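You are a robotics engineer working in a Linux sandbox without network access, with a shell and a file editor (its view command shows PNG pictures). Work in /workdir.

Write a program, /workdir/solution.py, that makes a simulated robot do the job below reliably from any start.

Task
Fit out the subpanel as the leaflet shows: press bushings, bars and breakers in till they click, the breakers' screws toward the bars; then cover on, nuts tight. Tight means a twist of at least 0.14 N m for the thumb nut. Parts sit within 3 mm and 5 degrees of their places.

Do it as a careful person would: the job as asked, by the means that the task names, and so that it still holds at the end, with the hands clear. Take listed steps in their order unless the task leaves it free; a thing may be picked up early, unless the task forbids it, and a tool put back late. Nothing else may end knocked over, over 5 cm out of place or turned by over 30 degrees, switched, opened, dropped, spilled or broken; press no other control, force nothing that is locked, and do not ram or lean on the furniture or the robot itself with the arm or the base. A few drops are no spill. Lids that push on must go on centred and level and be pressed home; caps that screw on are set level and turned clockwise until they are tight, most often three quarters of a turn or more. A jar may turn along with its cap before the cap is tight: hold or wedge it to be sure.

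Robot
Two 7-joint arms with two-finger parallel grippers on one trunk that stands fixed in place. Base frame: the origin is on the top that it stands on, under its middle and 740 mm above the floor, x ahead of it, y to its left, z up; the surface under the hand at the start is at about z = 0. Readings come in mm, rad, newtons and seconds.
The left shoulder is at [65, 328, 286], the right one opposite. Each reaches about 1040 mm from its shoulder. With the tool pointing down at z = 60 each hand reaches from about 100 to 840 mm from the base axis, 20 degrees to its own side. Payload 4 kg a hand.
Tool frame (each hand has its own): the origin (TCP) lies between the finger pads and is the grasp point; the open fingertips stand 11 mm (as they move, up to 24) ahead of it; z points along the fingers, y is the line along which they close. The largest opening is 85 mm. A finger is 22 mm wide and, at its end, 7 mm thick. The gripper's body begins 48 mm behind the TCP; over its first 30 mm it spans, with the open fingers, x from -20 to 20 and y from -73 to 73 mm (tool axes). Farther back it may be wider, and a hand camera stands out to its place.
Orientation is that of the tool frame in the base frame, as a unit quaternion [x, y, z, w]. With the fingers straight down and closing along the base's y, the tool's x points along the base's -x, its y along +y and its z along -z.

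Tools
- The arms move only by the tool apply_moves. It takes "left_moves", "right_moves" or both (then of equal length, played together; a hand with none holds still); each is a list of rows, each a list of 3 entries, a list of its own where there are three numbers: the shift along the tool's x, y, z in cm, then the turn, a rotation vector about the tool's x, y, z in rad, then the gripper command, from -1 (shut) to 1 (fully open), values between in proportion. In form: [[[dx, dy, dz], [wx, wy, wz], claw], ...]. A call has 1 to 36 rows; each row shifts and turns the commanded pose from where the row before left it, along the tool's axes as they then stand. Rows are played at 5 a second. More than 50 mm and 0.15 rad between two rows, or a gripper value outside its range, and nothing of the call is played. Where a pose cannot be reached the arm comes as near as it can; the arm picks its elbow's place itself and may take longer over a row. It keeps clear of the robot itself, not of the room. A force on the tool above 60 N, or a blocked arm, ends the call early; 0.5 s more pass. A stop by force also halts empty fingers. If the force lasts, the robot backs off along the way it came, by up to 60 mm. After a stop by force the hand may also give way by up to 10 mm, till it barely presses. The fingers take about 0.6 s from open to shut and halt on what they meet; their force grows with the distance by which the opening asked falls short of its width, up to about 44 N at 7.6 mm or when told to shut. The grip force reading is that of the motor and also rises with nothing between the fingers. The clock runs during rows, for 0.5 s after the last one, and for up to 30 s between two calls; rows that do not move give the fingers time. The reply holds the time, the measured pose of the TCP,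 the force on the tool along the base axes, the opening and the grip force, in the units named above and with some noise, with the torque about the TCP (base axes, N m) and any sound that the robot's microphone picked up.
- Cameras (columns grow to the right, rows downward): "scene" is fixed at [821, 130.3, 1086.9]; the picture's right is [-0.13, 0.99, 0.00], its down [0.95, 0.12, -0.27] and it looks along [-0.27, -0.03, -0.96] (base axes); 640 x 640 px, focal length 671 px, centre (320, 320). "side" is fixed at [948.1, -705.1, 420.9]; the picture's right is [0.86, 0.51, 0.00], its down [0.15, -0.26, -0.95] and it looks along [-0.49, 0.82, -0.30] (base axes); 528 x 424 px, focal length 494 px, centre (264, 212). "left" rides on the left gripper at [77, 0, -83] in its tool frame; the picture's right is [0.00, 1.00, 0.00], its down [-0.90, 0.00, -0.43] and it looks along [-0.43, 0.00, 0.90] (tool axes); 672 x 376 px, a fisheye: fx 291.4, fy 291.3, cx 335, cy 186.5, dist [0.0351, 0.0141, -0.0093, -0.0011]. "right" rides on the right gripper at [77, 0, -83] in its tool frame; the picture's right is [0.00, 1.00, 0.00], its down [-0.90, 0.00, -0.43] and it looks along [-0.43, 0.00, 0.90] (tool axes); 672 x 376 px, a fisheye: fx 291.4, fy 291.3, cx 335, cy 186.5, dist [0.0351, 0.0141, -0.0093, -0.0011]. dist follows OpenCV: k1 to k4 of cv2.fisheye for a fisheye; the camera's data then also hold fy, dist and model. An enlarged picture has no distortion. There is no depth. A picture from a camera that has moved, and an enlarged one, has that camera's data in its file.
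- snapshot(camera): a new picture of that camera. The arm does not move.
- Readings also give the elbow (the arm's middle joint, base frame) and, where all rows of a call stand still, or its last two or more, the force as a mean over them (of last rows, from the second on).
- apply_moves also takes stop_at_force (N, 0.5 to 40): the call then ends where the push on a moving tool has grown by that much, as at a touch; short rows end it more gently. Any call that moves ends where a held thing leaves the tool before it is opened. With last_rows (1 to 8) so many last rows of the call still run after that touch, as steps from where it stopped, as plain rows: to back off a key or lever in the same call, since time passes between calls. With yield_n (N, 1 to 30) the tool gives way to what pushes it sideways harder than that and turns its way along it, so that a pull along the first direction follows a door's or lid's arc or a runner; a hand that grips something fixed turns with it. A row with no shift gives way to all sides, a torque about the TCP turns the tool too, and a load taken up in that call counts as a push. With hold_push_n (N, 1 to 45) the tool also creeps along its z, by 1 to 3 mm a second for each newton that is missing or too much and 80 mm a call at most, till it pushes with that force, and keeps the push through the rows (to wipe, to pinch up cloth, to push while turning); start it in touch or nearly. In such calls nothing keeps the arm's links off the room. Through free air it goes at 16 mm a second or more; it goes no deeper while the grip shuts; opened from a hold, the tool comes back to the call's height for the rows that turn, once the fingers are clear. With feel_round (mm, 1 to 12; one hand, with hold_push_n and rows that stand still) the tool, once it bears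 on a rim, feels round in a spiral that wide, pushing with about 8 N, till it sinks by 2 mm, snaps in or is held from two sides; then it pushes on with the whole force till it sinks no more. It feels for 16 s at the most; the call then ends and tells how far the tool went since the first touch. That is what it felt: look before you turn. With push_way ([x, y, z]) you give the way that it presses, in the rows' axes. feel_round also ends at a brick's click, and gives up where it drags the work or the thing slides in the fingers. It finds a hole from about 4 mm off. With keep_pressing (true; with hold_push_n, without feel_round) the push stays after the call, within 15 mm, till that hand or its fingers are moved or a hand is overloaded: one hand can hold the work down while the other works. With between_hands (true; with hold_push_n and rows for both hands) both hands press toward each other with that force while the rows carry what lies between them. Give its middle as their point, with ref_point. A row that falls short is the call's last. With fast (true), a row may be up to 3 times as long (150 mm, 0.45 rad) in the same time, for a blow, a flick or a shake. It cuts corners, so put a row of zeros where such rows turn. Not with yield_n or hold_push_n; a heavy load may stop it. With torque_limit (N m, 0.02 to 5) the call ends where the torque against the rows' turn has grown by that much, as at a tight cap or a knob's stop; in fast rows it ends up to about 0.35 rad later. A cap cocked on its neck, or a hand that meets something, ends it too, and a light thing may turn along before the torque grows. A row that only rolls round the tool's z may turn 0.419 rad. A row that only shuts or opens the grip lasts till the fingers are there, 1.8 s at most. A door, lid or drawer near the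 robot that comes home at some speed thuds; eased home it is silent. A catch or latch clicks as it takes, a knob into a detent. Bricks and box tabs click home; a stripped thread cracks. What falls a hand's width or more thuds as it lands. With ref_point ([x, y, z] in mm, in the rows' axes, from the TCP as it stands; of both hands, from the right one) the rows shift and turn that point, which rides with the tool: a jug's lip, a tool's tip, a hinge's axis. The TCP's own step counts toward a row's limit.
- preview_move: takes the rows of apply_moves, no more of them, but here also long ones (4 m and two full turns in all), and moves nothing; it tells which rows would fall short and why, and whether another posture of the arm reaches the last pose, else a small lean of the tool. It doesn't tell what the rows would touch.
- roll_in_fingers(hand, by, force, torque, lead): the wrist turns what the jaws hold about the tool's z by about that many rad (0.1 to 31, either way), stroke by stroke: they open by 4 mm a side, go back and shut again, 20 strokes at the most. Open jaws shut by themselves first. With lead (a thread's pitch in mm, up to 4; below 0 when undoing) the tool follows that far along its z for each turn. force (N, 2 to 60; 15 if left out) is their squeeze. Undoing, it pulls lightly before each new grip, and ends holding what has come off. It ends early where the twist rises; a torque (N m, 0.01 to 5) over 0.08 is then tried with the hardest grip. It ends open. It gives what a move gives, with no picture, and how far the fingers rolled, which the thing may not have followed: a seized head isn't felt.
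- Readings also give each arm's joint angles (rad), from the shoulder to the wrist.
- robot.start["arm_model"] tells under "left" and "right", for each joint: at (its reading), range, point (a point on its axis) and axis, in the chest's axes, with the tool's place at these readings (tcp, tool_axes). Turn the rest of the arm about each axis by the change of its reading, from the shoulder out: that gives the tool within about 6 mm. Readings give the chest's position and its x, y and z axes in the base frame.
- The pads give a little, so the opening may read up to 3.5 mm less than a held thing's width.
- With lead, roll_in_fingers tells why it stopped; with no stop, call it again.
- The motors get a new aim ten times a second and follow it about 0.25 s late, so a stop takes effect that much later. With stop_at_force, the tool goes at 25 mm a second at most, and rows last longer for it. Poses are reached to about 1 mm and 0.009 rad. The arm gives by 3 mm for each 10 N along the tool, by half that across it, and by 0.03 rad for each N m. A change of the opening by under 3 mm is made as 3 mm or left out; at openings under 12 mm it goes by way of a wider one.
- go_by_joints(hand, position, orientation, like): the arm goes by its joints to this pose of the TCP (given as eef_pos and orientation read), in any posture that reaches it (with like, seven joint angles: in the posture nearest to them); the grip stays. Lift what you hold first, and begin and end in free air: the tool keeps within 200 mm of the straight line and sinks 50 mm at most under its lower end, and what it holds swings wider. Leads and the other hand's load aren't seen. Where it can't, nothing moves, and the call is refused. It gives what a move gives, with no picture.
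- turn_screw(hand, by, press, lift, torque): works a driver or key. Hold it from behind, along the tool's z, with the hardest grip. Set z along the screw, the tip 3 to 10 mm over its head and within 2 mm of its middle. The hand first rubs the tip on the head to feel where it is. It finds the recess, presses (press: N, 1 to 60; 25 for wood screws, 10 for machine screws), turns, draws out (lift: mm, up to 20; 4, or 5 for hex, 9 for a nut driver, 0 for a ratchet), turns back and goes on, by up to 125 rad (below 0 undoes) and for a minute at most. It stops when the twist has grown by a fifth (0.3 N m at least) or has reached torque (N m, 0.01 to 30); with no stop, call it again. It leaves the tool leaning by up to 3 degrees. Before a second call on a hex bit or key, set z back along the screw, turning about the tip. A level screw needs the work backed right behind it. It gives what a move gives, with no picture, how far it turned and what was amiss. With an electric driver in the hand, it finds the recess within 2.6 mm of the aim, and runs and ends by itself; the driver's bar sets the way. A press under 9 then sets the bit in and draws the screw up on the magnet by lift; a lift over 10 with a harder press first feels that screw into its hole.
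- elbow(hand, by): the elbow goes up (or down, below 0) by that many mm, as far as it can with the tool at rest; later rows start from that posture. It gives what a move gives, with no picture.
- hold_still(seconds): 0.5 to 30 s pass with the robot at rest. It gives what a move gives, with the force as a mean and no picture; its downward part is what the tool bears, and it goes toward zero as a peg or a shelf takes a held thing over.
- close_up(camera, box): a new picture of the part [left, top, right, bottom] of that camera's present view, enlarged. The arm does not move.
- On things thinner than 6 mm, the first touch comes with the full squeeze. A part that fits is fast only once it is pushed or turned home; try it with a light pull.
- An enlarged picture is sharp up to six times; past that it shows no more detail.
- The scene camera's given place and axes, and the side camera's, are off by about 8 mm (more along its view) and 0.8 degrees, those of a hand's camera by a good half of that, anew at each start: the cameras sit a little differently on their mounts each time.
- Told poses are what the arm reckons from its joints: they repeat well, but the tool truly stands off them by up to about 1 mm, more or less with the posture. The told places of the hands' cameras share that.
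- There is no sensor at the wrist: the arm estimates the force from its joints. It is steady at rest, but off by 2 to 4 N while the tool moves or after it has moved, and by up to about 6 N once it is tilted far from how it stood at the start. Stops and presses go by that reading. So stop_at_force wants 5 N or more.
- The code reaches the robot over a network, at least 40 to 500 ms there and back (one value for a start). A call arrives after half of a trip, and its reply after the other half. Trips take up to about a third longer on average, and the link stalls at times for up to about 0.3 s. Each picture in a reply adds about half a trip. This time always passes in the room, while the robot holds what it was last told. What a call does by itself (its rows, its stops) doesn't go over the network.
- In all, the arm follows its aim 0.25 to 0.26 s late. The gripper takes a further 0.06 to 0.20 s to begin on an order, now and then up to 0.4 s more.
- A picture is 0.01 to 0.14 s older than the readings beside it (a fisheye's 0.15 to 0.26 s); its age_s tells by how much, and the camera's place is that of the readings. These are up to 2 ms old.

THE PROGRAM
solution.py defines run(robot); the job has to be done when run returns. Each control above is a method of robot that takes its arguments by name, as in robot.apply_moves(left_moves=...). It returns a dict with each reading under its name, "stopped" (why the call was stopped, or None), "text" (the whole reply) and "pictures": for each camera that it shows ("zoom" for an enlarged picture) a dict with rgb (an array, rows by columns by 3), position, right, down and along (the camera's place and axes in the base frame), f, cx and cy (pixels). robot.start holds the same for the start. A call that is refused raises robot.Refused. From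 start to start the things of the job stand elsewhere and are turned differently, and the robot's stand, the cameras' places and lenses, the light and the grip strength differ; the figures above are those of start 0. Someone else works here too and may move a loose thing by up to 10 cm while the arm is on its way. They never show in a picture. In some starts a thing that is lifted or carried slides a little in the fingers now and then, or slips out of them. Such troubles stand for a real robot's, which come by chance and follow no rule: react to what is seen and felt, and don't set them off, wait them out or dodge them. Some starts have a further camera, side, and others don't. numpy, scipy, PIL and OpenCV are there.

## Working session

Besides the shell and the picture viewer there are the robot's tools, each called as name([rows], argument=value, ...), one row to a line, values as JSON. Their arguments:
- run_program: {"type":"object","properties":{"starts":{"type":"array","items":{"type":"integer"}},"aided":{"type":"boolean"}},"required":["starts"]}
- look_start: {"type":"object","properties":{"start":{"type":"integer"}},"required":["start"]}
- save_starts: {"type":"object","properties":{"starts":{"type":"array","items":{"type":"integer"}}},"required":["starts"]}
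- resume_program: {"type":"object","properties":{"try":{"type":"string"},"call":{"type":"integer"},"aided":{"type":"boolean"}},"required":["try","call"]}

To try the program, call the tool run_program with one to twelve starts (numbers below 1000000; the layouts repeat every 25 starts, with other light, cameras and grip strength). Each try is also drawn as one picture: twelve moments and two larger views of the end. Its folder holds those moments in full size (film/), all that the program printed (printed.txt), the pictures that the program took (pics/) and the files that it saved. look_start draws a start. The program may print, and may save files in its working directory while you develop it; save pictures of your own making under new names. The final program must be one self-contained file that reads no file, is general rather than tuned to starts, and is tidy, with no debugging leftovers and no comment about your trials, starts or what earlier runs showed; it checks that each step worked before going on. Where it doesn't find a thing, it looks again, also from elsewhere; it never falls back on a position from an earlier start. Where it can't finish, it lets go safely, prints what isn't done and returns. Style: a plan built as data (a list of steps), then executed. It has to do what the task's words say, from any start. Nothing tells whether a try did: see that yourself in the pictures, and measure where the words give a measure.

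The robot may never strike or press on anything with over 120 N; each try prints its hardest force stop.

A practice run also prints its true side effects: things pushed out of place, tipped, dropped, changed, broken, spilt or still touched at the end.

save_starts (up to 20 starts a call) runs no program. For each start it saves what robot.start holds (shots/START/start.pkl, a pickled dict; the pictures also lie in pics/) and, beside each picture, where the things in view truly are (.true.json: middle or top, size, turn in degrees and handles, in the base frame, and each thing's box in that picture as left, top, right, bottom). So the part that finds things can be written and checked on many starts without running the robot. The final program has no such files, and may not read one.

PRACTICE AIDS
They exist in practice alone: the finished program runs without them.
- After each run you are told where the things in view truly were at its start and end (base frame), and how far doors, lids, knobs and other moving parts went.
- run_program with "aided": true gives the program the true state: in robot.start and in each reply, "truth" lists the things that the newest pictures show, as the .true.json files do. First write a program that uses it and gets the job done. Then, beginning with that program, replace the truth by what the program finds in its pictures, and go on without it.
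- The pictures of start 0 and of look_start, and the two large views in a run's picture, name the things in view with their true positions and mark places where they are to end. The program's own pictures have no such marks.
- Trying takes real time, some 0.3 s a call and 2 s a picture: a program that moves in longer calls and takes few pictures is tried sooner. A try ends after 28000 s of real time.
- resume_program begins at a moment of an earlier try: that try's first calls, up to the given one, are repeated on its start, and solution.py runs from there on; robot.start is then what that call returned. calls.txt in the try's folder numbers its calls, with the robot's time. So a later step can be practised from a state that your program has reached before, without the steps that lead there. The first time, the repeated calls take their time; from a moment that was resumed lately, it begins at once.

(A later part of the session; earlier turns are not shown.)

run_program(starts=[50,51,53,58,59,60,61,64,68,69,70,71])

```text
start 50: the program ran to its end; ended at 1335 s after 546 calls; force stops 0; side effects: none; picture: runs/025_start50/film.png
truly, at the start (base frame, mm): subpanel cover middle [455.0, -202.0, 36.0], turned 180.0 degrees; cable bushing middle [627.0, -117.0, 22.0], turned 78.0 degrees; cable bushing middle [610.0, 10.0, 22.0], turned 90.0 degrees; cable bushing middle [621.0, -38.0, 22.0], turned 8.0 degrees; neutral terminal bar middle [610.0, 255.0, 25.0], turned 90.0 degrees; ground terminal bar middle [648.0, 372.0, 21.0], turned -142.0 degrees; double breaker middle [390.0, 355.0, 47.0], turned 90.0 degrees; grey single breaker middle [287.0, 309.0, 20.0], turned 180.0 degrees; black single breaker middle [515.0, 330.0,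 47.0], turned 90.0 degrees; black single breaker middle [390.0, 220.0, 47.0], turned 90.0 degrees; white single breaker middle [515.0, 220.0, 47.0], turned 90.0 degrees; grey single breaker middle [497.0, 467.0, 12.0], turned -31.0 degrees; black single breaker middle [515.0, 275.0, 47.0], turned 90.0 degrees; thumb nut middle [603.0, 79.0, 20.0], turned -168.0 degrees; thumb nut middle [610.0, 177.0, 20.0], turned 90.0 degrees; subpanel box middle [435.0, 50.0, 49.0], turned 90.0 degrees
truly, at the end (base frame, mm): subpanel cover middle [436.0, 50.0, 80.0], turned 90.0 degrees; cable bushing middle [367.0, -26.0, 24.0], turned 143.0 degrees; cable bushing middle [367.0, 34.0, 24.0], turned 24.0 degrees; cable bushing middle [367.0, 94.0, 24.0], turned -57.0 degrees; neutral terminal bar middle [504.0, 19.0, 32.0], turned 90.0 degrees; ground terminal bar middle [504.0, 119.0, 32.0], turned 90.0 degrees; double breaker middle [435.0, -27.0, 59.0], turned 90.0 degrees; grey single breaker middle [435.0, 113.0, 59.0], turned 90.0 degrees; black single breaker middle [435.0, 37.0, 59.0], turned 90.0 degrees; black single breaker middle [435.0, 138.0, 59.0], turned 90.0 degrees; white single breaker middle [435.0, 88.0, 59.0], turned 90.0 degrees; grey single breaker middle [435.0, 11.0, 59.0], turned 90.0 degrees; black single breaker middle [435.0, 62.0, 59.0], turned 90.0 degrees; thumb nut middle [517.0, -59.0, 77.0], turned -175.0 degrees; thumb nut middle [353.0, 157.0, 77.0], turned 67.0 degrees; scrap tray middle [300.0, 495.0, 13.0], turned 90.0 degrees
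1335 #546 The subpanel is fitted out.

start 51: the program ran to its end; ended at 1276 s after 565 calls; force stops 0; side effects: none; picture: runs/025_start51/film.png
truly, at the start (base frame, mm): subpanel cover middle [606.0, -175.0, 36.0], turned -135.0 degrees; cable bushing middle [656.0, 22.0, 22.0], turned -87.0 degrees; cable bushing middle [703.0, -33.0, 22.0], turned 50.0 degrees; cable bushing middle [472.0, 123.0, 22.0], turned -147.0 degrees; neutral terminal bar middle [392.0, 258.0, 25.0], turned 135.0 degrees; ground terminal bar middle [251.0, 375.0, 7.0], turned 24.0 degrees; double breaker middle [166.0, 173.0, 47.0], turned 135.0 degrees; grey single breaker middle [223.0, 117.0, 47.0], turned 135.0 degrees; black single breaker middle [272.0, 244.0, 47.0], turned 135.0 degrees; black single breaker middle [262.0, 78.0, 47.0], turned 135.0 degrees; white single breaker middle [350.0, 166.0, 47.0], turned 135.0 degrees; grey single breaker middle [207.0, 310.0, 23.0], turned 135.0 degrees; black single breaker middle [311.0, 205.0, 47.0], turned 135.0 degrees; thumb nut middle [518.0, 149.0, 20.0], turned 131.0 degrees; thumb nut middle [448.0, 203.0, 20.0], turned 135.0 degrees; leaflet middle [287.0, -253.0, 133.0], turned 132.0 degrees
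truly, at the end (base frame, mm): subpanel cover middle [414.0, -9.0, 80.0], turned -45.0 degrees; cable bushing middle [376.0, -68.0, 24.0], turned -97.0 degrees; cable bushing middle [334.0, -25.0, 24.0], turned 174.0 degrees; cable bushing middle [418.0, -111.0, 24.0], turned -158.0 degrees; neutral terminal bar middle [484.0, 18.0, 32.0], turned -46.0 degrees; ground terminal bar middle [414.0, 89.0, 32.0], turned 134.0 degrees; double breaker middle [467.0, -64.0, 59.0], turned 135.0 degrees; grey single breaker middle [441.0, -37.0, 59.0], turned 135.0 degrees; black single breaker middle [351.0, 54.0, 59.0], turned 134.0 degrees; black single breaker middle [423.0, -19.0, 59.0], turned 135.0 degrees; white single breaker middle [387.0, 18.0, 59.0], turned 135.0 degrees; grey single breaker middle [369.0, 36.0, 59.0], turned 134.0 degrees; black single breaker middle [405.0, 0.0, 59.0], turned 135.0 degrees; thumb nut middle [548.0, -29.0, 77.0], turned 117.0 degrees; thumb nut middle [280.0, 10.0, 77.0], turned 116.0 degrees
1276 #565 The subpanel is fitted out.

start 53: the program ran to its end; ended at 1218 s after 560 calls; force stops 0; side effects: none; picture: runs/025_start53/film.png
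truly, at the start (base frame, mm): subpanel cover middle [455.0, -202.0, 36.0], turned -180.0 degrees; cable bushing middle [633.0, -112.0, 22.0], turned 122.0 degrees; cable bushing middle [610.0, 10.0, 22.0], turned 90.0 degrees; cable bushing middle [629.0, -169.0, 22.0], turned -143.0 degrees; neutral terminal bar middle [572.0, 81.0, 21.0], turned 77.0 degrees; ground terminal bar middle [669.0, 335.0, 7.0], turned -93.0 degrees; double breaker middle [390.0, 355.0, 47.0], turned 90.0 degrees; grey single breaker middle [390.0, 275.0, 47.0], turned 90.0 degrees; black single breaker middle [514.0, 369.0, 47.0], turned -91.0 degrees; black single breaker middle [390.0, 220.0, 47.0], turned 90.0 degrees; white single breaker middle [515.0, 220.0, 47.0], turned 90.0 degrees; grey single breaker middle [522.0, 427.0, 22.0], turned 90.0 degrees; black single breaker middle [430.0, 453.0, 12.0], turned 102.0 degrees; thumb nut middle [571.0, 291.0, 20.0], turned 57.0 degrees; thumb nut middle [569.0, 9.0, 20.0], turned -156.0 degrees; subpanel box middle [435.0, 50.0, 49.0], turned 90.0 degrees
truly, at the end (base frame, mm): subpanel cover middle [434.0, 51.0, 80.0], turned -90.0 degrees; cable bushing middle [367.0, 95.0, 24.0], turned -176.0 degrees; cable bushing middle [367.0, -25.0, 24.0], turned 68.0 degrees; cable bushing middle [367.0, 35.0, 24.0], turned -78.0 degrees; neutral terminal bar middle [504.0, 20.0, 32.0], turned 90.0 degrees; ground terminal bar middle [504.0, 120.0, 32.0], turned -90.0 degrees; double breaker middle [435.0, -26.0, 59.0], turned 90.0 degrees; grey single breaker middle [435.0, 12.0, 59.0], turned 90.0 degrees; black single breaker middle [435.0, 38.0, 59.0], turned 90.0 degrees; black single breaker middle [435.0, 63.0, 59.0],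 turned 90.0 degrees; white single breaker middle [435.0, 88.0, 59.0], turned 90.0 degrees; grey single breaker middle [435.0, 114.0, 59.0], turned 90.0 degrees; black single breaker middle [435.0, 139.0, 59.0], turned 90.0 degrees; thumb nut middle [353.0, 158.0, 77.0], turned 34.0 degrees; thumb nut middle [517.0, -58.0, 77.0], turned -175.0 degrees; scrap tray middle [300.0, 495.0, 13.0], turned 90.0 degrees
1218 #560 The subpanel is fitted out.

start 58: the program ran to its end; ended at 1436 s after 655 calls; force stops 0; side effects: none; picture: runs/025_start58/film.png
truly, at the start (base frame, mm): subpanel cover middle [455.0, -302.0, 36.0], turned 180.0 degrees; cable bushing middle [568.0, -149.0, 22.0], turned 42.0 degrees; cable bushing middle [572.0, 16.0, 22.0], turned -11.0 degrees; cable bushing middle [618.0, -17.0, 22.0], turned -168.0 degrees; neutral terminal bar middle [609.0, 174.0, 21.0], turned 138.0 degrees; ground terminal bar middle [620.0, 298.0, 21.0], turned 76.0 degrees; double breaker middle [360.0, 251.0, 39.0], turned -81.0 degrees; grey single breaker middle [390.0, 175.0, 47.0], turned 90.0 degrees; black single breaker middle [515.0, 230.0, 47.0], turned 90.0 degrees; black single breaker middle [390.0, 120.0, 47.0], turned 90.0 degrees; white single breaker middle [515.0, 120.0, 47.0], turned 90.0 degrees; grey single breaker middle [474.0, 328.0, 22.0], turned 90.0 degrees; black single breaker middle [515.0, 175.0, 47.0], turned 90.0 degrees; thumb nut middle [566.0, -82.0, 20.0], turned -161.0 degrees; thumb nut middle [578.0, 79.0, 20.0], turned 75.0 degrees; subpanel box middle [435.0, -50.0, 49.0], turned 90.0 degrees
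truly, at the end (base frame, mm): subpanel cover middle [436.0, -49.0, 80.0], turned -90.0 degrees; cable bushing middle [368.0, -65.0, 24.0], turned 66.0 degrees; cable bushing middle [368.0, -125.0, 24.0], turned -24.0 degrees; cable bushing middle [368.0, -5.0, 24.0], turned -112.0 degrees; neutral terminal bar middle [505.0, -80.0, 32.0], turned -90.0 degrees; ground terminal bar middle [505.0, 20.0, 32.0], turned -90.0 degrees; double breaker middle [436.0, -126.0, 59.0], turned 90.0 degrees; grey single breaker middle [436.0, -88.0, 59.0], turned 90.0 degrees; black single breaker middle [436.0, -62.0, 59.0], turned 90.0 degrees; black single breaker middle [436.0, 39.0, 59.0], turned 90.0 degrees; white single breaker middle [436.0, -12.0, 59.0], turned 90.0 degrees; grey single breaker middle [436.0, 14.0, 59.0], turned 90.0 degrees; black single breaker middle [436.0, -37.0, 59.0], turned 90.0 degrees; thumb nut middle [518.0, -158.0, 77.0], turned -175.0 degrees; thumb nut middle [354.0, 58.0, 77.0], turned 56.0 degrees
199 #97 bushing 2: the bushing has left the right hand
619 #344 20 A breaker in slot 3: the 20 A breaker did not click
989 #591 thumb nut 1: the left hand shut to 0.0 mm, not on the nut
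1436 #655 The subpanel is fitted out.

start 59: the program ran to its end; ended at 1312 s after 563 calls; force stops 0; side effects: none; picture: runs/025_start59/film.png
truly, at the start (base frame, mm): subpanel cover middle [455.0, -202.0, 36.0], turned -180.0 degrees; cable bushing middle [616.0, 11.0, 22.0], turned -100.0 degrees; cable bushing middle [568.0, -73.0, 22.0], turned -171.0 degrees; cable bushing middle [610.0, 70.0, 22.0], turned 90.0 degrees; neutral terminal bar middle [610.0, 255.0, 25.0], turned 90.0 degrees; ground terminal bar middle [662.0, 251.0, 18.0], turned 139.0 degrees; double breaker middle [340.0, 361.0, 39.0], turned -3.0 degrees; grey single breaker middle [375.0, 268.0, 26.0], turned 95.0 degrees; black single breaker middle [515.0, 330.0, 47.0], turned 90.0 degrees; black single breaker middle [390.0, 220.0, 47.0], turned 90.0 degrees; white single breaker middle [515.0, 220.0, 47.0], turned 90.0 degrees; grey single breaker middle [515.0, 385.0, 47.0], turned 90.0 degrees; black single breaker middle [517.0, 464.0, 12.0], turned -65.0 degrees; thumb nut middle [628.0, 146.0, 20.0], turned -42.0 degrees; thumb nut middle [532.0, 284.0, 20.0], turned -50.0 degrees; subpanel box middle [435.0, 50.0, 49.0], turned 90.0 degrees
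truly, at the end (base frame, mm): subpanel cover middle [435.0, 51.0, 80.0], turned -90.0 degrees; cable bushing middle [367.0, 35.0, 24.0], turned -164.0 degrees; cable bushing middle [367.0, 95.0, 24.0], turned -171.0 degrees; cable bushing middle [367.0, -25.0, 24.0], turned 67.0 degrees; neutral terminal bar middle [504.0, 20.0, 32.0], turned 90.0 degrees; ground terminal bar middle [504.0, 120.0, 32.0], turned 90.0 degrees; double breaker middle [435.0, -26.0, 59.0], turned 90.0 degrees; grey single breaker middle [435.0, 114.0, 59.0], turned 90.0 degrees; black single breaker middle [435.0, 37.0, 59.0], turned 90.0 degrees; black single breaker middle [435.0, 63.0, 59.0], turned 90.0 degrees; white single breaker middle [435.0, 88.0, 59.0], turned 90.0 degrees; grey single breaker middle [435.0, 12.0, 59.0], turned 90.0 degrees; black single breaker middle [435.0, 139.0, 59.0], turned 90.0 degrees; thumb nut middle [517.0, -58.0, 77.0], turned -66.0 degrees; thumb nut middle [353.0, 158.0, 77.0], turned -60.0 degrees; scrap tray middle [300.0, 495.0, 13.0], turned 90.0 degrees
286 #149 neutral bar: the left hand shut to 0.0 mm, not on the neutral bar
1312 #563 The subpanel is fitted out.

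start 60: the program ran to its end; ended at 2693 s after 1626 calls; force stops 0; side effects: none; picture: runs/025_start60/film.png
truly, at the start (base frame, mm): subpanel cover middle [455.0, -302.0, 36.0], turned -180.0 degrees; cable bushing middle [617.0, -216.0, 22.0], turned 139.0 degrees; cable bushing middle [595.0, -118.0, 22.0], turned -65.0 degrees; cable bushing middle [590.0, -29.0, 22.0], turned 3.0 degrees; neutral terminal bar middle [610.0, 155.0, 25.0], turned 90.0 degrees; ground terminal bar middle [565.0, 354.0, 7.0], turned -171.0 degrees; double breaker middle [390.0, 255.0, 47.0], turned 90.0 degrees; grey single breaker middle [390.0, 175.0, 47.0], turned 90.0 degrees; black single breaker middle [515.0, 230.0, 47.0], turned 90.0 degrees; black single breaker middle [418.0, 122.0, 26.0], turned 103.0 degrees; white single breaker middle [515.0, 120.0, 47.0], turned 90.0 degrees; grey single breaker middle [451.0, 329.0, 20.0], turned 90.0 degrees; black single breaker middle [515.0, 175.0, 47.0], turned 90.0 degrees; thumb nut middle [573.0, 45.0, 20.0], turned -15.0 degrees; thumb nut middle [610.0, 77.0, 20.0], turned 90.0 degrees; subpanel box middle [435.0, -50.0, 49.0], turned 90.0 degrees
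truly, at the end (base frame, mm): subpanel cover middle [436.0, -49.0, 80.0], turned 90.0 degrees; cable bushing middle [367.0, -65.0, 24.0], turned 168.0 degrees; cable bushing middle [367.0, -5.0, 24.0], turned -129.0 degrees; cable bushing middle [367.0, -125.0, 24.0], turned -51.0 degrees; neutral terminal bar middle [504.0, -80.0, 32.0], turned 90.0 degrees; ground terminal bar middle [504.0, 20.0, 32.0], turned 90.0 degrees; double breaker middle [435.0, -126.0, 59.0], turned 90.0 degrees; grey single breaker middle [435.0, -88.0, 59.0], turned 90.0 degrees; black single breaker middle [435.0, -63.0, 59.0], turned 90.0 degrees; black single breaker middle [435.0, 39.0, 59.0], turned 90.0 degrees; white single breaker middle [435.0, -12.0, 59.0], turned 90.0 degrees; grey single breaker middle [435.0, 14.0, 59.0], turned 90.0 degrees; black single breaker middle [435.0, -37.0, 59.0], turned 90.0 degrees; thumb nut middle [385.0, 138.0, 20.0], turned -3.0 degrees; thumb nut middle [353.0, 58.0, 79.0], turned -62.0 degrees
1160 #548 thumb nut 1: the nut is not tight
1181 #554 thumb nut 1: the nut is not where it was seen
1367 #694 thumb nut 1: the nut does not go into its place
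1554 #832 thumb nut 1: the nut does not go into its place
1739 #969 thumb nut 1: the nut does not go into its place
1920 #1105 thumb nut 1: the nut does not go into its place
2110 #1245 thumb nut 1: the nut does not go into its place
2154 #1272 thumb nut 1: the stud is not seen clearly
2219 #1301 thumb nut 1: the stud is not seen clearly
2417 #1444 thumb nut 1: the nut does not go into its place
2471 #1474 thumb nut 1: the stud is not seen clearly
2675 #1619 thumb nut 1: the nut does not go into its place
2693 #1626 Not done: thumb nut 1, thumb nut 2

start 61: the program ran to its end; ended at 1453 s after 653 calls; force stops 0; side effects: none; picture: runs/025_start61/film.png
truly, at the start (base frame, mm): subpanel cover middle [250.0, -182.0, 36.0], turned 135.0 degrees; cable bushing middle [448.0, -158.0, 22.0], turned 156.0 degrees; cable bushing middle [494.0, -106.0, 22.0], turned 61.0 degrees; cable bushing middle [525.0, -157.0, 22.0], turned 52.0 degrees; neutral terminal bar middle [682.0, 32.0, 25.0], turned 45.0 degrees; ground terminal bar middle [809.0, 216.0, 7.0], turned 48.0 degrees; double breaker middle [570.0, 285.0, 39.0], turned -108.0 degrees; grey single breaker middle [541.0, 202.0, 47.0], turned 45.0 degrees; black single breaker middle [631.0, 213.0, 26.0], turned -117.0 degrees; black single breaker middle [502.0, 163.0, 47.0], turned 45.0 degrees; white single breaker middle [576.0, -15.0, 26.0], turned -49.0 degrees; grey single breaker middle [719.0, 271.0, 12.0], turned -107.0 degrees; black single breaker middle [629.0, 113.0, 47.0], turned 45.0 degrees; thumb nut middle [590.0, -60.0, 20.0], turned 45.0 degrees; thumb nut middle [560.0, -113.0, 20.0], turned 33.0 degrees; leaflet middle [265.0, 228.0, 133.0], turned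 39.0 degrees
truly, at the end (base frame, mm): subpanel cover middle [415.0, 11.0, 80.0], turned 45.0 degrees; cable bushing middle [313.0, 6.0, 24.0], turned -62.0 degrees; cable bushing middle [398.0, 91.0, 24.0], turned 69.0 degrees; cable bushing middle [355.0, 49.0, 24.0], turned 65.0 degrees; neutral terminal bar middle [441.0, -59.0, 32.0], turned 45.0 degrees; ground terminal bar middle [512.0, 12.0, 32.0], turned 45.0 degrees; double breaker middle [360.0, -43.0, 59.0], turned 45.0 degrees; grey single breaker middle [387.0, -16.0, 59.0], turned 45.0 degrees; black single breaker middle [477.0, 74.0, 59.0], turned 45.0 degrees; black single breaker middle [405.0, 2.0, 59.0], turned 45.0 degrees; white single breaker middle [441.0, 38.0, 59.0], turned 45.0 degrees; grey single breaker middle [459.0, 56.0, 59.0], turned 45.0 degrees; black single breaker middle [423.0, 20.0, 59.0], turned 45.0 degrees; thumb nut middle [395.0, -123.0, 77.0], turned 38.0 degrees; thumb nut middle [432.0, 145.0, 77.0], turned 9.0 degrees
549 #301 20 A breaker in slot 3: stopped in row 7 (left hand): the held thing left the tool; the commanded pose is now the measured one
866 #509 15 A breaker in slot 8: the left hand shut to 0.0 mm, not on the 15 A breaker
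1453 #653 The subpanel is fitted out.

start 64: the program ran to its end; ended at 2626 s after 1132 calls; force stops 0; side effects: none; picture: runs/025_start64/film.png
truly, at the start (base frame, mm): subpanel cover middle [455.0, -102.0, 36.0], turned -180.0 degrees; cable bushing middle [593.0, 48.0, 22.0], turned -171.0 degrees; cable bushing middle [621.0, 218.0, 22.0], turned 109.0 degrees; cable bushing middle [568.0, 164.0, 22.0], turned -154.0 degrees; neutral terminal bar middle [576.0, 442.0, 21.0], turned -114.0 degrees; ground terminal bar middle [549.0, 552.0, 7.0], turned -66.0 degrees; double breaker middle [390.0, 455.0, 47.0], turned 90.0 degrees; grey single breaker middle [390.0, 375.0, 47.0], turned 90.0 degrees; black single breaker middle [490.0, 400.0, 26.0], turned -62.0 degrees; black single breaker middle [390.0, 320.0, 47.0], turned 90.0 degrees; white single breaker middle [515.0, 320.0, 47.0], turned 90.0 degrees; grey single breaker middle [493.0, 505.0, 26.0], turned 49.0 degrees; black single breaker middle [426.0, 545.0, 20.0], turned 90.0 degrees; thumb nut middle [570.0, 227.0, 20.0], turned 101.0 degrees; thumb nut middle [583.0, 357.0, 20.0], turned 53.0 degrees; subpanel box middle [435.0, 150.0, 49.0], turned 90.0 degrees
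truly, at the end (base frame, mm): subpanel cover middle [435.0, 151.0, 80.0], turned -90.0 degrees; cable bushing middle [367.0, 135.0, 24.0], turned -112.0 degrees; cable bushing middle [368.0, 75.0, 24.0], turned 67.0 degrees; cable bushing middle [367.0, 195.0, 24.0], turned -157.0 degrees; neutral terminal bar middle [504.0, 121.0, 32.0], turned -90.0 degrees; ground terminal bar middle [504.0, 221.0, 32.0], turned -90.0 degrees; double breaker middle [436.0, 75.0, 59.0], turned 90.0 degrees; grey single breaker middle [435.0, 113.0, 59.0], turned 90.0 degrees; black single breaker middle [435.0, 163.0, 59.0], turned 90.0 degrees; black single breaker middle [435.0, 138.0, 59.0], turned 90.0 degrees; white single breaker middle [435.0, 189.0, 59.0], turned 90.0 degrees; grey single breaker middle [435.0, 214.0, 59.0], turned 90.0 degrees; black single breaker middle [435.0, 240.0, 59.0], turned 90.0 degrees; thumb nut middle [518.0, 43.0, 79.0], turned 27.0 degrees; thumb nut middle [353.0, 258.0, 77.0], turned 32.0 degrees; scrap tray middle [300.0, 595.0, 13.0], turned 90.0 degrees
202 #98 bushing 2: the bushing has left the right hand
958 #542 cover: stopped in row 1 (right hand): the held thing left the tool; the commanded pose is now the measured one
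1371 #622 thumb nut 2: the nut is not tight
1393 #628 thumb nut 2: the nut is not where it was seen
1594 #705 thumb nut 2: the left hand shut to 0.0 mm, not on the nut
1818 #793 thumb nut 2: the sightings of the nut do not agree
1900 #827 thumb nut 2: the nut is not where it was seen
2090 #906 thumb nut 2: the sightings of the nut do not agree
2195 #952 thumb nut 2: the nut lies otherwise than it seemed
2338 #1005 thumb nut 2: the sightings of the nut do not agree
2514 #1084 thumb nut 2: the nut is not where it was seen
2606 #1121 thumb nut 2: go_by_joints was refused: it found no way there; nothing moved
2615 #1126 thumb nut 2: go_by_joints was refused: it found no way there; nothing moved
2625 #1131 thumb nut 2: go_by_joints was refused: it found no way there; nothing moved
2626 #1132 Not done: thumb nut 2

start 68: the program ran to its end; ended at 1394 s after 586 calls; force stops 0; side effects: none; picture: runs/025_start68/film.png
truly, at the start (base frame, mm): subpanel cover middle [455.0, -302.0, 36.0], turned 180.0 degrees; cable bushing middle [591.0, -98.0, 22.0], turned -146.0 degrees; cable bushing middle [624.0, -224.0, 22.0], turned 69.0 degrees; cable bushing middle [627.0, -34.0, 22.0], turned 171.0 degrees; neutral terminal bar middle [588.0, 151.0, 21.0], turned 69.0 degrees; ground terminal bar middle [650.0, 192.0, 21.0], turned -132.0 degrees; double breaker middle [390.0, 255.0, 47.0], turned 90.0 degrees; grey single breaker middle [390.0, 197.0, 26.0], turned -106.0 degrees; black single breaker middle [479.0, 217.0, 26.0], turned 106.0 degrees; black single breaker middle [390.0, 120.0, 47.0], turned 90.0 degrees; white single breaker middle [515.0, 120.0, 47.0], turned 90.0 degrees; grey single breaker middle [453.0, 352.0, 18.0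], turned 99.0 degrees; black single breaker middle [535.0, 293.0, 26.0], turned 139.0 degrees; thumb nut middle [595.0, 249.0, 20.0], turned 133.0 degrees; thumb nut middle [586.0, 65.0, 20.0], turned -96.0 degrees; subpanel box middle [435.0, -50.0, 49.0], turned 90.0 degrees
truly, at the end (base frame, mm): subpanel cover middle [436.0, -50.0, 80.0], turned 90.0 degrees; cable bushing middle [367.0, -6.0, 24.0], turned 163.0 degrees; cable bushing middle [367.0, -66.0, 24.0], turned 138.0 degrees; cable bushing middle [367.0, -126.0, 24.0], turned 111.0 degrees; neutral terminal bar middle [504.0, -81.0, 32.0], turned -90.0 degrees; ground terminal bar middle [504.0, 19.0, 32.0], turned -90.0 degrees; double breaker middle [435.0, -127.0, 59.0], turned 90.0 degrees; grey single breaker middle [435.0, -89.0, 59.0], turned 90.0 degrees; black single breaker middle [435.0, -38.0, 59.0], turned 90.0 degrees; black single breaker middle [435.0, -64.0, 59.0], turned 90.0 degrees; white single breaker middle [435.0, -13.0, 59.0], turned 90.0 degrees; grey single breaker middle [435.0, 13.0, 59.0], turned 90.0 degrees; black single breaker middle [435.0, 38.0, 59.0], turned 90.0 degrees; thumb nut middle [353.0, 57.0, 77.0], turned 110.0 degrees; thumb nut middle [517.0, -159.0, 77.0], turned -111.0 degrees
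1394 #586 The subpanel is fitted out.

start 69: the program ran to its end; ended at 1425 s after 664 calls; force stops 0; side effects: none; picture: runs/025_start69/film.png
truly, at the start (base frame, mm): subpanel cover middle [285.0, -146.0, 36.0], turned 135.0 degrees; cable bushing middle [407.0, -248.0, 22.0], turned 36.0 degrees; cable bushing middle [545.0, -106.0, 22.0], turned 45.0 degrees; cable bushing middle [663.0, -23.0, 22.0], turned 145.0 degrees; neutral terminal bar middle [768.0, 127.0, 21.0], turned -132.0 degrees; ground terminal bar middle [810.0, 87.0, 19.0], turned -58.0 degrees; double breaker middle [608.0, 318.0, 39.0], turned -95.0 degrees; grey single breaker middle [576.0, 237.0, 47.0], turned 45.0 degrees; black single breaker middle [679.0, 178.0, 26.0], turned -33.0 degrees; black single breaker middle [537.0, 198.0, 47.0], turned 45.0 degrees; white single breaker middle [626.0, 110.0, 47.0], turned 45.0 degrees; grey single breaker middle [742.0, 227.0, 47.0], turned 45.0 degrees; black single breaker middle [755.0, 295.0, 12.0], turned 4.0 degrees; thumb nut middle [614.0, 7.0, 20.0], turned -146.0 degrees; thumb nut middle [525.0, -66.0, 20.0], turned -26.0 degrees; subpanel box middle [449.0, 46.0, 49.0], turned 45.0 degrees
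truly, at the end (base frame, mm): subpanel cover middle [449.0, 46.0, 80.0], turned 45.0 degrees; cable bushing middle [391.0, 84.0, 24.0], turned 59.0 degrees; cable bushing middle [348.0, 41.0, 24.0], turned 62.0 degrees; cable bushing middle [433.0, 126.0, 24.0], turned 156.0 degrees; neutral terminal bar middle [477.0, -24.0, 32.0], turned 45.0 degrees; ground terminal bar middle [548.0, 47.0, 32.0], turned -135.0 degrees; double breaker middle [396.0, -8.0, 59.0], turned 45.0 degrees; grey single breaker middle [422.0, 19.0, 59.0], turned 45.0 degrees; black single breaker middle [458.0, 55.0, 59.0], turned 45.0 degrees; black single breaker middle [440.0, 37.0, 59.0], turned 45.0 degrees; white single breaker middle [476.0, 73.0, 59.0], turned 45.0 degrees; grey single breaker middle [494.0, 91.0, 59.0], turned 45.0 degrees; black single breaker middle [512.0, 109.0, 59.0], turned 45.0 degrees; thumb nut middle [468.0, 181.0, 77.0], turned -166.0 degrees; thumb nut middle [431.0, -88.0, 77.0], turned -38.0 degrees
555 #332 15 A breaker in slot 4: stopped in row 4 (left hand): the held thing left the tool; the commanded pose is now the measured one
1425 #664 The subpanel is fitted out.

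start 70: the program ran to its end; ended at 1797 s after 716 calls; force stops 0; side effects: none; picture: runs/025_start70/film.png
truly, at the start (base frame, mm): subpanel cover middle [455.0, -302.0, 36.0], turned -180.0 degrees; cable bushing middle [611.0, -225.0, 22.0], turned -159.0 degrees; cable bushing middle [619.0, -129.0, 22.0], turned -179.0 degrees; cable bushing middle [610.0, -30.0, 22.0], turned 90.0 degrees; neutral terminal bar middle [610.0, 155.0, 25.0], turned 90.0 degrees; ground terminal bar middle [560.0, 261.0, 21.0], turned -156.0 degrees; double breaker middle [390.0, 255.0, 47.0], turned 90.0 degrees; grey single breaker middle [318.0, 200.0, 26.0], turned -179.0 degrees; black single breaker middle [414.0, 345.0, 19.0], turned 61.0 degrees; black single breaker middle [359.0, 130.0, 26.0], turned -85.0 degrees; white single breaker middle [515.0, 120.0, 47.0], turned 90.0 degrees; grey single breaker middle [485.0, 328.0, 21.0], turned 91.0 degrees; black single breaker middle [515.0, 175.0, 47.0], turned 90.0 degrees; thumb nut middle [610.0, 25.0, 20.0], turned 90.0 degrees; thumb nut middle [571.0, 69.0, 20.0], turned 28.0 degrees; subpanel box middle [435.0, -50.0, 49.0], turned 90.0 degrees
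truly, at the end (base frame, mm): subpanel cover middle [436.0, -50.0, 80.0], turned -90.0 degrees; cable bushing middle [368.0, -6.0, 24.0], turned -95.0 degrees; cable bushing middle [368.0, -66.0, 24.0], turned -118.0 degrees; cable bushing middle [368.0, -126.0, 24.0], turned 22.0 degrees; neutral terminal bar middle [505.0, -81.0, 32.0], turned 90.0 degrees; ground terminal bar middle [505.0, 19.0, 32.0], turned -90.0 degrees; double breaker middle [436.0, -127.0, 59.0], turned 90.0 degrees; grey single breaker middle [436.0, 13.0, 59.0], turned 90.0 degrees; black single breaker middle [436.0, 38.0, 59.0], turned 90.0 degrees; black single breaker middle [436.0, -38.0, 59.0], turned 90.0 degrees; white single breaker middle [436.0, -13.0, 59.0], turned 90.0 degrees; grey single breaker middle [436.0, -89.0, 59.0], turned 90.0 degrees; black single breaker middle [436.0, -63.0, 59.0], turned 90.0 degrees; thumb nut middle [354.0, 57.0, 77.0], turned 74.0 degrees; thumb nut middle [518.0, -159.0, 77.0], turned 11.0 degrees
298 #128 bushing 3: the right hand shut to 0.0 mm, not on the bushing
617 #285 60 A breaker in slot 1: the 60 A breaker did not click
696 #327 60 A breaker in slot 1: the 60 A breaker did not click
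1797 #716 The subpanel is fitted out.

start 71: the program ran to its end; ended at 1535 s after 712 calls; force stops 0; side effects: none; picture: runs/025_start71/film.png
truly, at the start (base frame, mm): subpanel cover middle [250.0, -182.0, 36.0], turned 135.0 degrees; cable bushing middle [466.0, -155.0, 22.0], turned -142.0 degrees; cable bushing middle [424.0, -239.0, 22.0], turned -12.0 degrees; cable bushing middle [609.0, -21.0, 22.0], turned 118.0 degrees; neutral terminal bar middle [572.0, 92.0, 21.0], turned -26.0 degrees; ground terminal bar middle [744.0, 17.0, 17.0], turned 71.0 degrees; double breaker middle [598.0, 258.0, 47.0], turned 45.0 degrees; grey single breaker middle [500.0, 304.0, 19.0], turned 135.0 degrees; black single breaker middle [648.0, 170.0, 26.0], turned 168.0 degrees; black single breaker middle [502.0, 163.0, 47.0], turned 45.0 degrees; white single breaker middle [762.0, 89.0, 26.0], turned 121.0 degrees; grey single breaker middle [707.0, 191.0, 47.0], turned 45.0 degrees; black single breaker middle [694.0, 290.0, 20.0], turned 31.0 degrees; thumb nut middle [591.0, -82.0, 20.0], turned -144.0 degrees; thumb nut middle [523.0, -150.0, 20.0], turned -52.0 degrees; subpanel box middle [414.0, 11.0, 49.0], turned 45.0 degrees
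truly, at the end (base frame, mm): subpanel cover middle [414.0, 11.0, 80.0], turned 45.0 degrees; cable bushing middle [355.0, 48.0, 24.0], turned -113.0 degrees; cable bushing middle [398.0, 91.0, 24.0], turned 6.0 degrees; cable bushing middle [313.0, 6.0, 24.0], turned -25.0 degrees; neutral terminal bar middle [441.0, -59.0, 32.0], turned 45.0 degrees; ground terminal bar middle [512.0, 11.0, 32.0], turned -135.0 degrees; double breaker middle [360.0, -43.0, 59.0], turned 45.0 degrees; grey single breaker middle [459.0, 56.0, 59.0], turned 45.0 degrees; black single breaker middle [423.0, 20.0, 59.0], turned 45.0 degrees; black single breaker middle [405.0, 2.0, 59.0], turned 45.0 degrees; white single breaker middle [441.0, 38.0, 59.0], turned 45.0 degrees; grey single breaker middle [387.0, -16.0, 59.0], turned 45.0 degrees; black single breaker middle [477.0, 74.0, 59.0], turned 45.0 degrees; thumb nut middle [395.0, -124.0, 77.0], turned -158.0 degrees; thumb nut middle [432.0, 145.0, 77.0], turned -71.0 degrees
350 #198 ground bar: the ground bar lies otherwise than it seemed
533 #292 60 A breaker in slot 1: stopped in row 4 (left hand): the held thing left the tool; the commanded pose is now the measured one
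703 #414 15 A breaker in slot 5: stopped in row 11 (left hand): the held thing left the tool; the commanded pose is now the measured one
1535 #712 The subpanel is fitted out.
```

```bash
cd /workdir; awk '/=== thumb nut 1/{p=1} p' runs/025_start60/log.txt | head -75 | cut -c1-230
```

```text
=== thumb nut 1 at 1023 s, #521, real 2444
  #522 1028 r apply n19  [ 243.3 -720.2  350.5] F [-0.3  1.5 -0.6] w 22.3 
@522 survey cpu0 missing []
@524 hunt cpu0 
@524 retake cpu0 None
@524 next_pick cpu1 left w20 tilt0 cost2.8 nut [610.  76.  20.] up[ 0  0 10] yaw0 s0.73
  #525 1036 l apply n22  [609.1  75.9 132.3] F [1.2 0.2 0.3] w 36.8 
@525 inspect cpu0 nut [612.  75.  19.] up[ 0  0 10] yaw3 s0.82 moved [-1.5 -1.2 -0. ] [-0.  -0.   3.2]
  #527 1039 l apply n1  [609.6  73.5 130.9] F [1.6 0.3 2.2] w 36.4 
  #528 1040 l apply n1  [609.7  73.6 131.1] F [1.6 0.3 2.2] w 36.4 
  #529 1041 l apply n1  [611.5  75.1 133. ] F [0.4 0.2 1.3] w 36.8 
  #530 1042 l apply n2  [612.4  73.7  73.7] F [-0.5 -0.4  1.3] w 36.8 
  #531 1043 l apply n1  [611.8  74.4  73.3] F [-0.5 -0.3  0.9] w 36.4 
  #532 1045 l apply n6 {'stop_at_force': 10} [612.   74.5  43.3] F [1.3 0.2 3.6] w 36.4 
  #533 1046 l apply n1  [611.7  74.6  43.8] F [1.4 0.3 3.9] w 20.4 
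  #534 1048 l apply n4  [611.3  74.9 129.3] F [ 1.1 -0.7 -0.3] w 20.4 
  #535 1050 l apply n7  [353.7  56.1 170.5] F [ 2.6 -0.4 -0.6] w 20.4 
@535 examine cpu0 s0.60 nut [-1.1  0.  -1.3] [-0.1 -0.1  0. ]
@536 measure_stud cpu0 [-1.6 -1.5 -0. ] [-0.  -0.   0.2]
  #538 1053 l apply n1  [353.4  55.6 172.4] F [ 1.8 -0.8 -0.7] w 20.4 
  #539 1056 l apply n11 {'stop_at_force': 10} [353.5  55.3 120.3] F [ 1.5 -0.4  2.8] w 20.4 
  #540 1057 l apply n1  [354.2  56.  120.5] F [ 1.4 -0.9  2.1] w 20.4 
  #541 1059 l apply n10 {'stop_at_force': 7} [353.   56.6 106.3] F [ 0.3 -0.1  2.4] w 20.4 stopped in row 7 (left hand): the force on the tool changed by as much as was asked; the commanded pose now lies on the row's line, as far 
@540 lower cpu0 4.1
  #542 1061 l apply n4 {'hold_push_n': 5} [353.   56.6 106.3] F [-1.6  1.4  5.2] w 20.4 
  #543 1125 l roll_ n0 {'by': 24} [353.2  57.4 106. ] F [ 0.9 -0.3  0.7] w 31.2 fingers rolled: 17.977 | strokes: 6
  #544 1155 l roll_ n0 {'by': 24} [353.   55.2 108.5] F [ 1.9 -0.4  1.7] w 0.0 fingers rolled: 3.316 | strokes: 2 | stopped: the grip shut on nothing
  #545 1157 l roll_ n0 {'by': 24} [353.   55.2 108.5] F [ 2.  -0.5  1.5] w 0.0 fingers rolled: 0.0 | strokes: 0 | stopped: the jaws are shut, and hold nothing
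  #546 1158 l apply n1  [353.   55.2 108.4] F [ 1.6 -0.3  0.9] w 30.8 
  #547 1160 l apply n3  [353.2  54.3 178.7] F [-0.6 -0.5 -0.6] w 30.8 
@547 in_place cpu0 True [3.3 1.  0.1] [ 0.1  0.1 -0. ]
PRINT thumb nut 1: the nut is not tight
  #549 1166 l apply n19  [242.7 718.4 350. ] F [-0.1 -1.2  1.1] w 30.8 
=== thumb nut 1 at 1166 s, #549, real 2835
@549 survey cpu0 missing []
@552 hunt cpu0 
@552 retake cpu0 None
@552 next_pick cpu8 left w20 tilt0 cost34.6 nut [354.  59.  78.] up[  0   0 -10] yaw0 s0.55
  #553 1181 l apply n19  [355.2  58.9 190.4] F [1.  0.1 0.1] w 36.8 
@553 inspect TROUBLE the nut is not where it was seen
PRINT thumb nut 1: the nut is not where it was seen
  #555 1187 l apply n19  [241.5 719.1 349.9] F [ 0.4 -0.4  0.4] w 36.8 
=== thumb nut 1 at 1187 s, #555, real 2876
@555 survey cpu1 missing ['nut']
@564 changes cpu0 nut [354.  59.  78.] up[ 0  0 10] yaw-0 s0.33; nut [611.  78.  20.] up[ 0  0 10] yaw-0 s0.33
  #565 1197 l apply n18  [367.2  83.  210.8] F [ 1.3  1.9 -0.4] w 85.2 
@565 discover cpu7 lead nut [354.  59.  78.] up[ 0  0 10] yaw-0 s0.33 -> nut [354.  78.  88.] up[ 0  0 10] yaw6 s0.28; nut [238. 165.  10.] up[ 6  8 -1] yaw-104 s0.47; nut [233. 165.  11.] up[-9 -5  1] yaw-88 s0.61*
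@564 hunt cpu7 nut:0
@569 retake cpu0 None
@569 next_pick cpu1 left w20 tilt0 cost1.7 nut [573.  44.  20.] up[ 0  0 10] yaw0 s0.74
  #570 1210 l apply n6  [572.7  44.2 132.3] F [ 1.1  0.5 -0.1] w 36.8 
@570 inspect cpu0 nut [574.  43.  19.] up[ 0  0 10] yaw0 s0.64 moved [-1.3 -0.5 -0. ] [-0.  -0.   0.1]
  #572 1212 l apply n1  [573.2  42.5 132.6] F [0.9 0.2 0.1] w 36.8 
  #573 1213 l apply n2  [573.8  43.1  72.6] F [ 1.5 -0.4  1.3] w 36.8 
  #574 1215 l apply n7 {'stop_at_force': 10} [573.   43.3  42. ] F [ 1.  -0.9  2. ] w 36.8 
  #575 1217 l apply n1  [573.2  43.2  42.4] F [ 1.1 -0.6  2.3] w 20.4 
  #576 1219 l apply n4  [573.5  43.2 127.3] F [0.1 0.6 0.1] w 20.4 
  #577 1221 l apply n6  [354.3  55.6 170.1] F [ 2.6 -0.3 -0.1] w 20.4 
@577 examine cpu0 s0.78 nut [-0.2  0.7 -0.7] [-0.1  0.4  0. ]
@578 measure_stud cpu0 [-1.2  1.  -0. ] [ 0.  -0.   0.2]
  #580 1224 l apply n1  [351.6  57.  170.6] F [ 2.8 -0.4  0.1] w 20.4 
  #581 1227 l apply n11 {'stop_at_force': 10} [351.7  57.  117.9] F [ 0.1 -0.7  2.5] w 20.4 
  #582 1228 l apply n1  [351.9  56.9 118.2] F [ 0.1 -0.8  2.5] w 20.4 
  #583 1230 l apply n10 {'stop_at_force': 7} [351.5  55.7 112.8] F [0.8 0.  2.5] w 20.4 stopped in row 5 (left hand): the force on the tool changed by as much as was asked; the commanded pose now lies on the row's line, as far alo
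@582 lower cpu0 11.3
  #584 1231 l apply n1  [352.4  56.6 116. ] F [ 1.3 -0.6 -0.8] w 20.4 
  #585 1232 l apply n1  [351.9  59.4 115.4] F [ 1.3 -1.3 -0.6] w 20.4 
  #586 1233 l apply n9 {'stop_at_force': 7} [352.6  58.7 112.9] F [ 1.7 -0.6  1.6] w 20.4 stopped in row 4 (left hand): the force on the tool changed by as much as was asked; the commanded pose now lies on the row's line, as far a
@585 lower cpu0 11.4
  #587 1234 l apply n1  [352.4  58.6 116. ] F [ 1.3 -0.6 -1.2] w 20.4 
  #588 1235 l apply n1  [351.2  54.7 115.6] F [ 1.7 -0.4  0.2] w 20.4 
  #589 1237 l apply n9 {'stop_at_force': 7} [351.1  54.8 112.8] F [ 0.8 -0.5  2.5] w 20.4 stopped in row 4 (left hand): the force on the tool changed by as much as was asked; the commanded pose now lies on the row's line, as far a
@588 lower cpu0 11.3
  #590 1238 l apply n1  [351.2  54.6 115.9] F [1.3 0.3 0.2] w 20.4 
  #591 1239 l apply n1  [351.   56.3 115.5] F [ 1.3 -0.3 -0.1] w 20.4 
```

```bash
cd /workdir; awk '/=== thumb nut 2/{p=1} p' runs/025_start64/log.txt | head -70 | cut -c1-230 | grep -v "apply n[0-9]*  \[" ; grep -h "roll_" runs/025_*/log.txt | awk '{print}' | cut -c1-200 | head -0
```

```text
=== thumb nut 2 at 1240 s, #595, real 3115
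@596 survey cpu0 missing []
@598 hunt cpu0 
@598 retake cpu0 None
@598 next_pick cpu1 left w20 tilt0 cost2.8 nut [569. 226.  19.] up[ 0  0 10] yaw0 s0.73
@600 inspect cpu0 nut [570. 226.  19.] up[ 0  0 10] yaw2 s0.60 moved [ 0.6 -0.4 -0. ] [-0.  -0.   2.2]
  #606 1260 l apply n7 {'stop_at_force': 10} [569.6 226.7  43. ] F [-0.6  0.5  0.4] w 36.0 
@609 examine cpu0 s0.73 nut [-0.4  1.2 -1.8] [-0.6 -0.   0. ]
@610 measure_stud cpu0 [ 1.9 -1.  -0. ] [ 0.   0.  -0.1]
  #613 1270 l apply n11 {'stop_at_force': 10} [517.7  44.1 121.6] F [-1.8 -0.1 -0.5] w 20.8 
  #615 1273 l apply n10 {'stop_at_force': 7} [517.6  43.5 105.6] F [-0.4  0.9 -0.1] w 20.8 stopped in row 8 (left hand): the force on the tool changed by as much as was asked; the commanded pose now lies on the row's line, as far 
@614 lower cpu0 3.0
  #616 1275 l apply n4 {'hold_push_n': 5} [517.7  43.5 105.6] F [-4.1  4.   6.1] w 20.8 
  #617 1338 l roll_ n0 {'by': 24} [517.1  43.  105.9] F [-1.3 -1.1 -1. ] w 30.8 fingers rolled: 16.93 | strokes: 6
  #618 1367 l roll_ n0 {'by': 24} [518.3  39.2 109.9] F [-0.5 -0.5  0.4] w 0.0 fingers rolled: 2.967 | strokes: 2 | stopped: the grip shut on nothing
  #619 1369 l roll_ n0 {'by': 24} [518.3  39.2 109.9] F [-0.5 -0.6  0.5] w 0.0 fingers rolled: 0.0 | strokes: 0 | stopped: the jaws are shut, and hold nothing
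@621 in_place cpu0 True [-0.5 -0.8 -0. ] [-0.4 -0.1  0. ]
PRINT thumb nut 2: the nut is not tight
=== thumb nut 2 at 1379 s, #624, real 3408
@624 survey cpu0 missing []
@626 hunt cpu0 
@626 retake cpu0 None
@626 next_pick cpu7 left w20 tilt0 cost34.6 nut [518.  42.  77.] up[  0   0 -10] yaw-0 s0.55
@627 inspect TROUBLE the nut is not where it was seen
PRINT thumb nut 2: the nut is not where it was seen
=== thumb nut 2 at 1400 s, #629, real 3451
@629 survey cpu1 missing ['nut']
@638 changes cpu0 nut [-128.  397.    6.] up[ 0  0 10] yaw-0 s0.33; nut [520.  42.  78.] up[ 0  0 10] yaw-0 s0.33; nut [561. 225.  20.] up[ 0  0 10] yaw-0 s0.33; nut [-244.  277.    6.] up[ 0  0 10] yaw-0 s0.33
@640 discover cpu4 lead nut [-128.  397.    6.] up[ 0  0 10] yaw-0 s0.33 -> nut [-115.  388.   12.] up[4 8 5] yaw16 s0.39
@646 discover cpu4 lead nut [520.  42.  78.] up[ 0  0 10] yaw-0 s0.33 -> nut [534.  31.  78.] up[ 0  0 10] yaw-0 s0.33
@651 discover cpu4 lead nut [561. 225.  20.] up[ 0  0 10] yaw-0 s0.33 -> nut [546. 204.  45.] up[-8 -5  4] yaw29 s0.18
  #655 1464 l go_by n0  [-241.5  256.5  380.3] F [0.8 0.1 1.3] w 85.2 
@657 discover cpu5 lead nut [-244.  277.    6.] up[ 0  0 10] yaw-0 s0.33 -> nut [-224.  320.   11.] up[ 9  4 -1] yaw155 s0.18; nut [-143.  243.   11.] up[-1 10 -3] yaw173 s0.45
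  #662 1487 l go_by n0  [241.6 719.3 379.8] F [ 0.2 -1.1  0.7] w 85.2 
@663 hints cpu40 nut [ 166. -203.   11.] up[ 9 -3 -2] yaw-46 s0.60; nut [627. 747.  12.] up[-2  8  5] yaw82 s0.53; nut [237. 560.  12.] up[8 0 5] yaw-85 s0.42
@682 discover cpu9 lead nut [ 166. -203.   11.] up[ 9 -3 -2] yaw-46 s0.60 -> nut [ 104. -173.   11.] up[ 8 -5  1] yaw-100 s0.45; nut [  96. -169.   10.] up[ 5 -1  8] yaw-72 s0.47; nut [ 126. -173.   11.] up[-3  9  1] yaw88 s0.34; 
```

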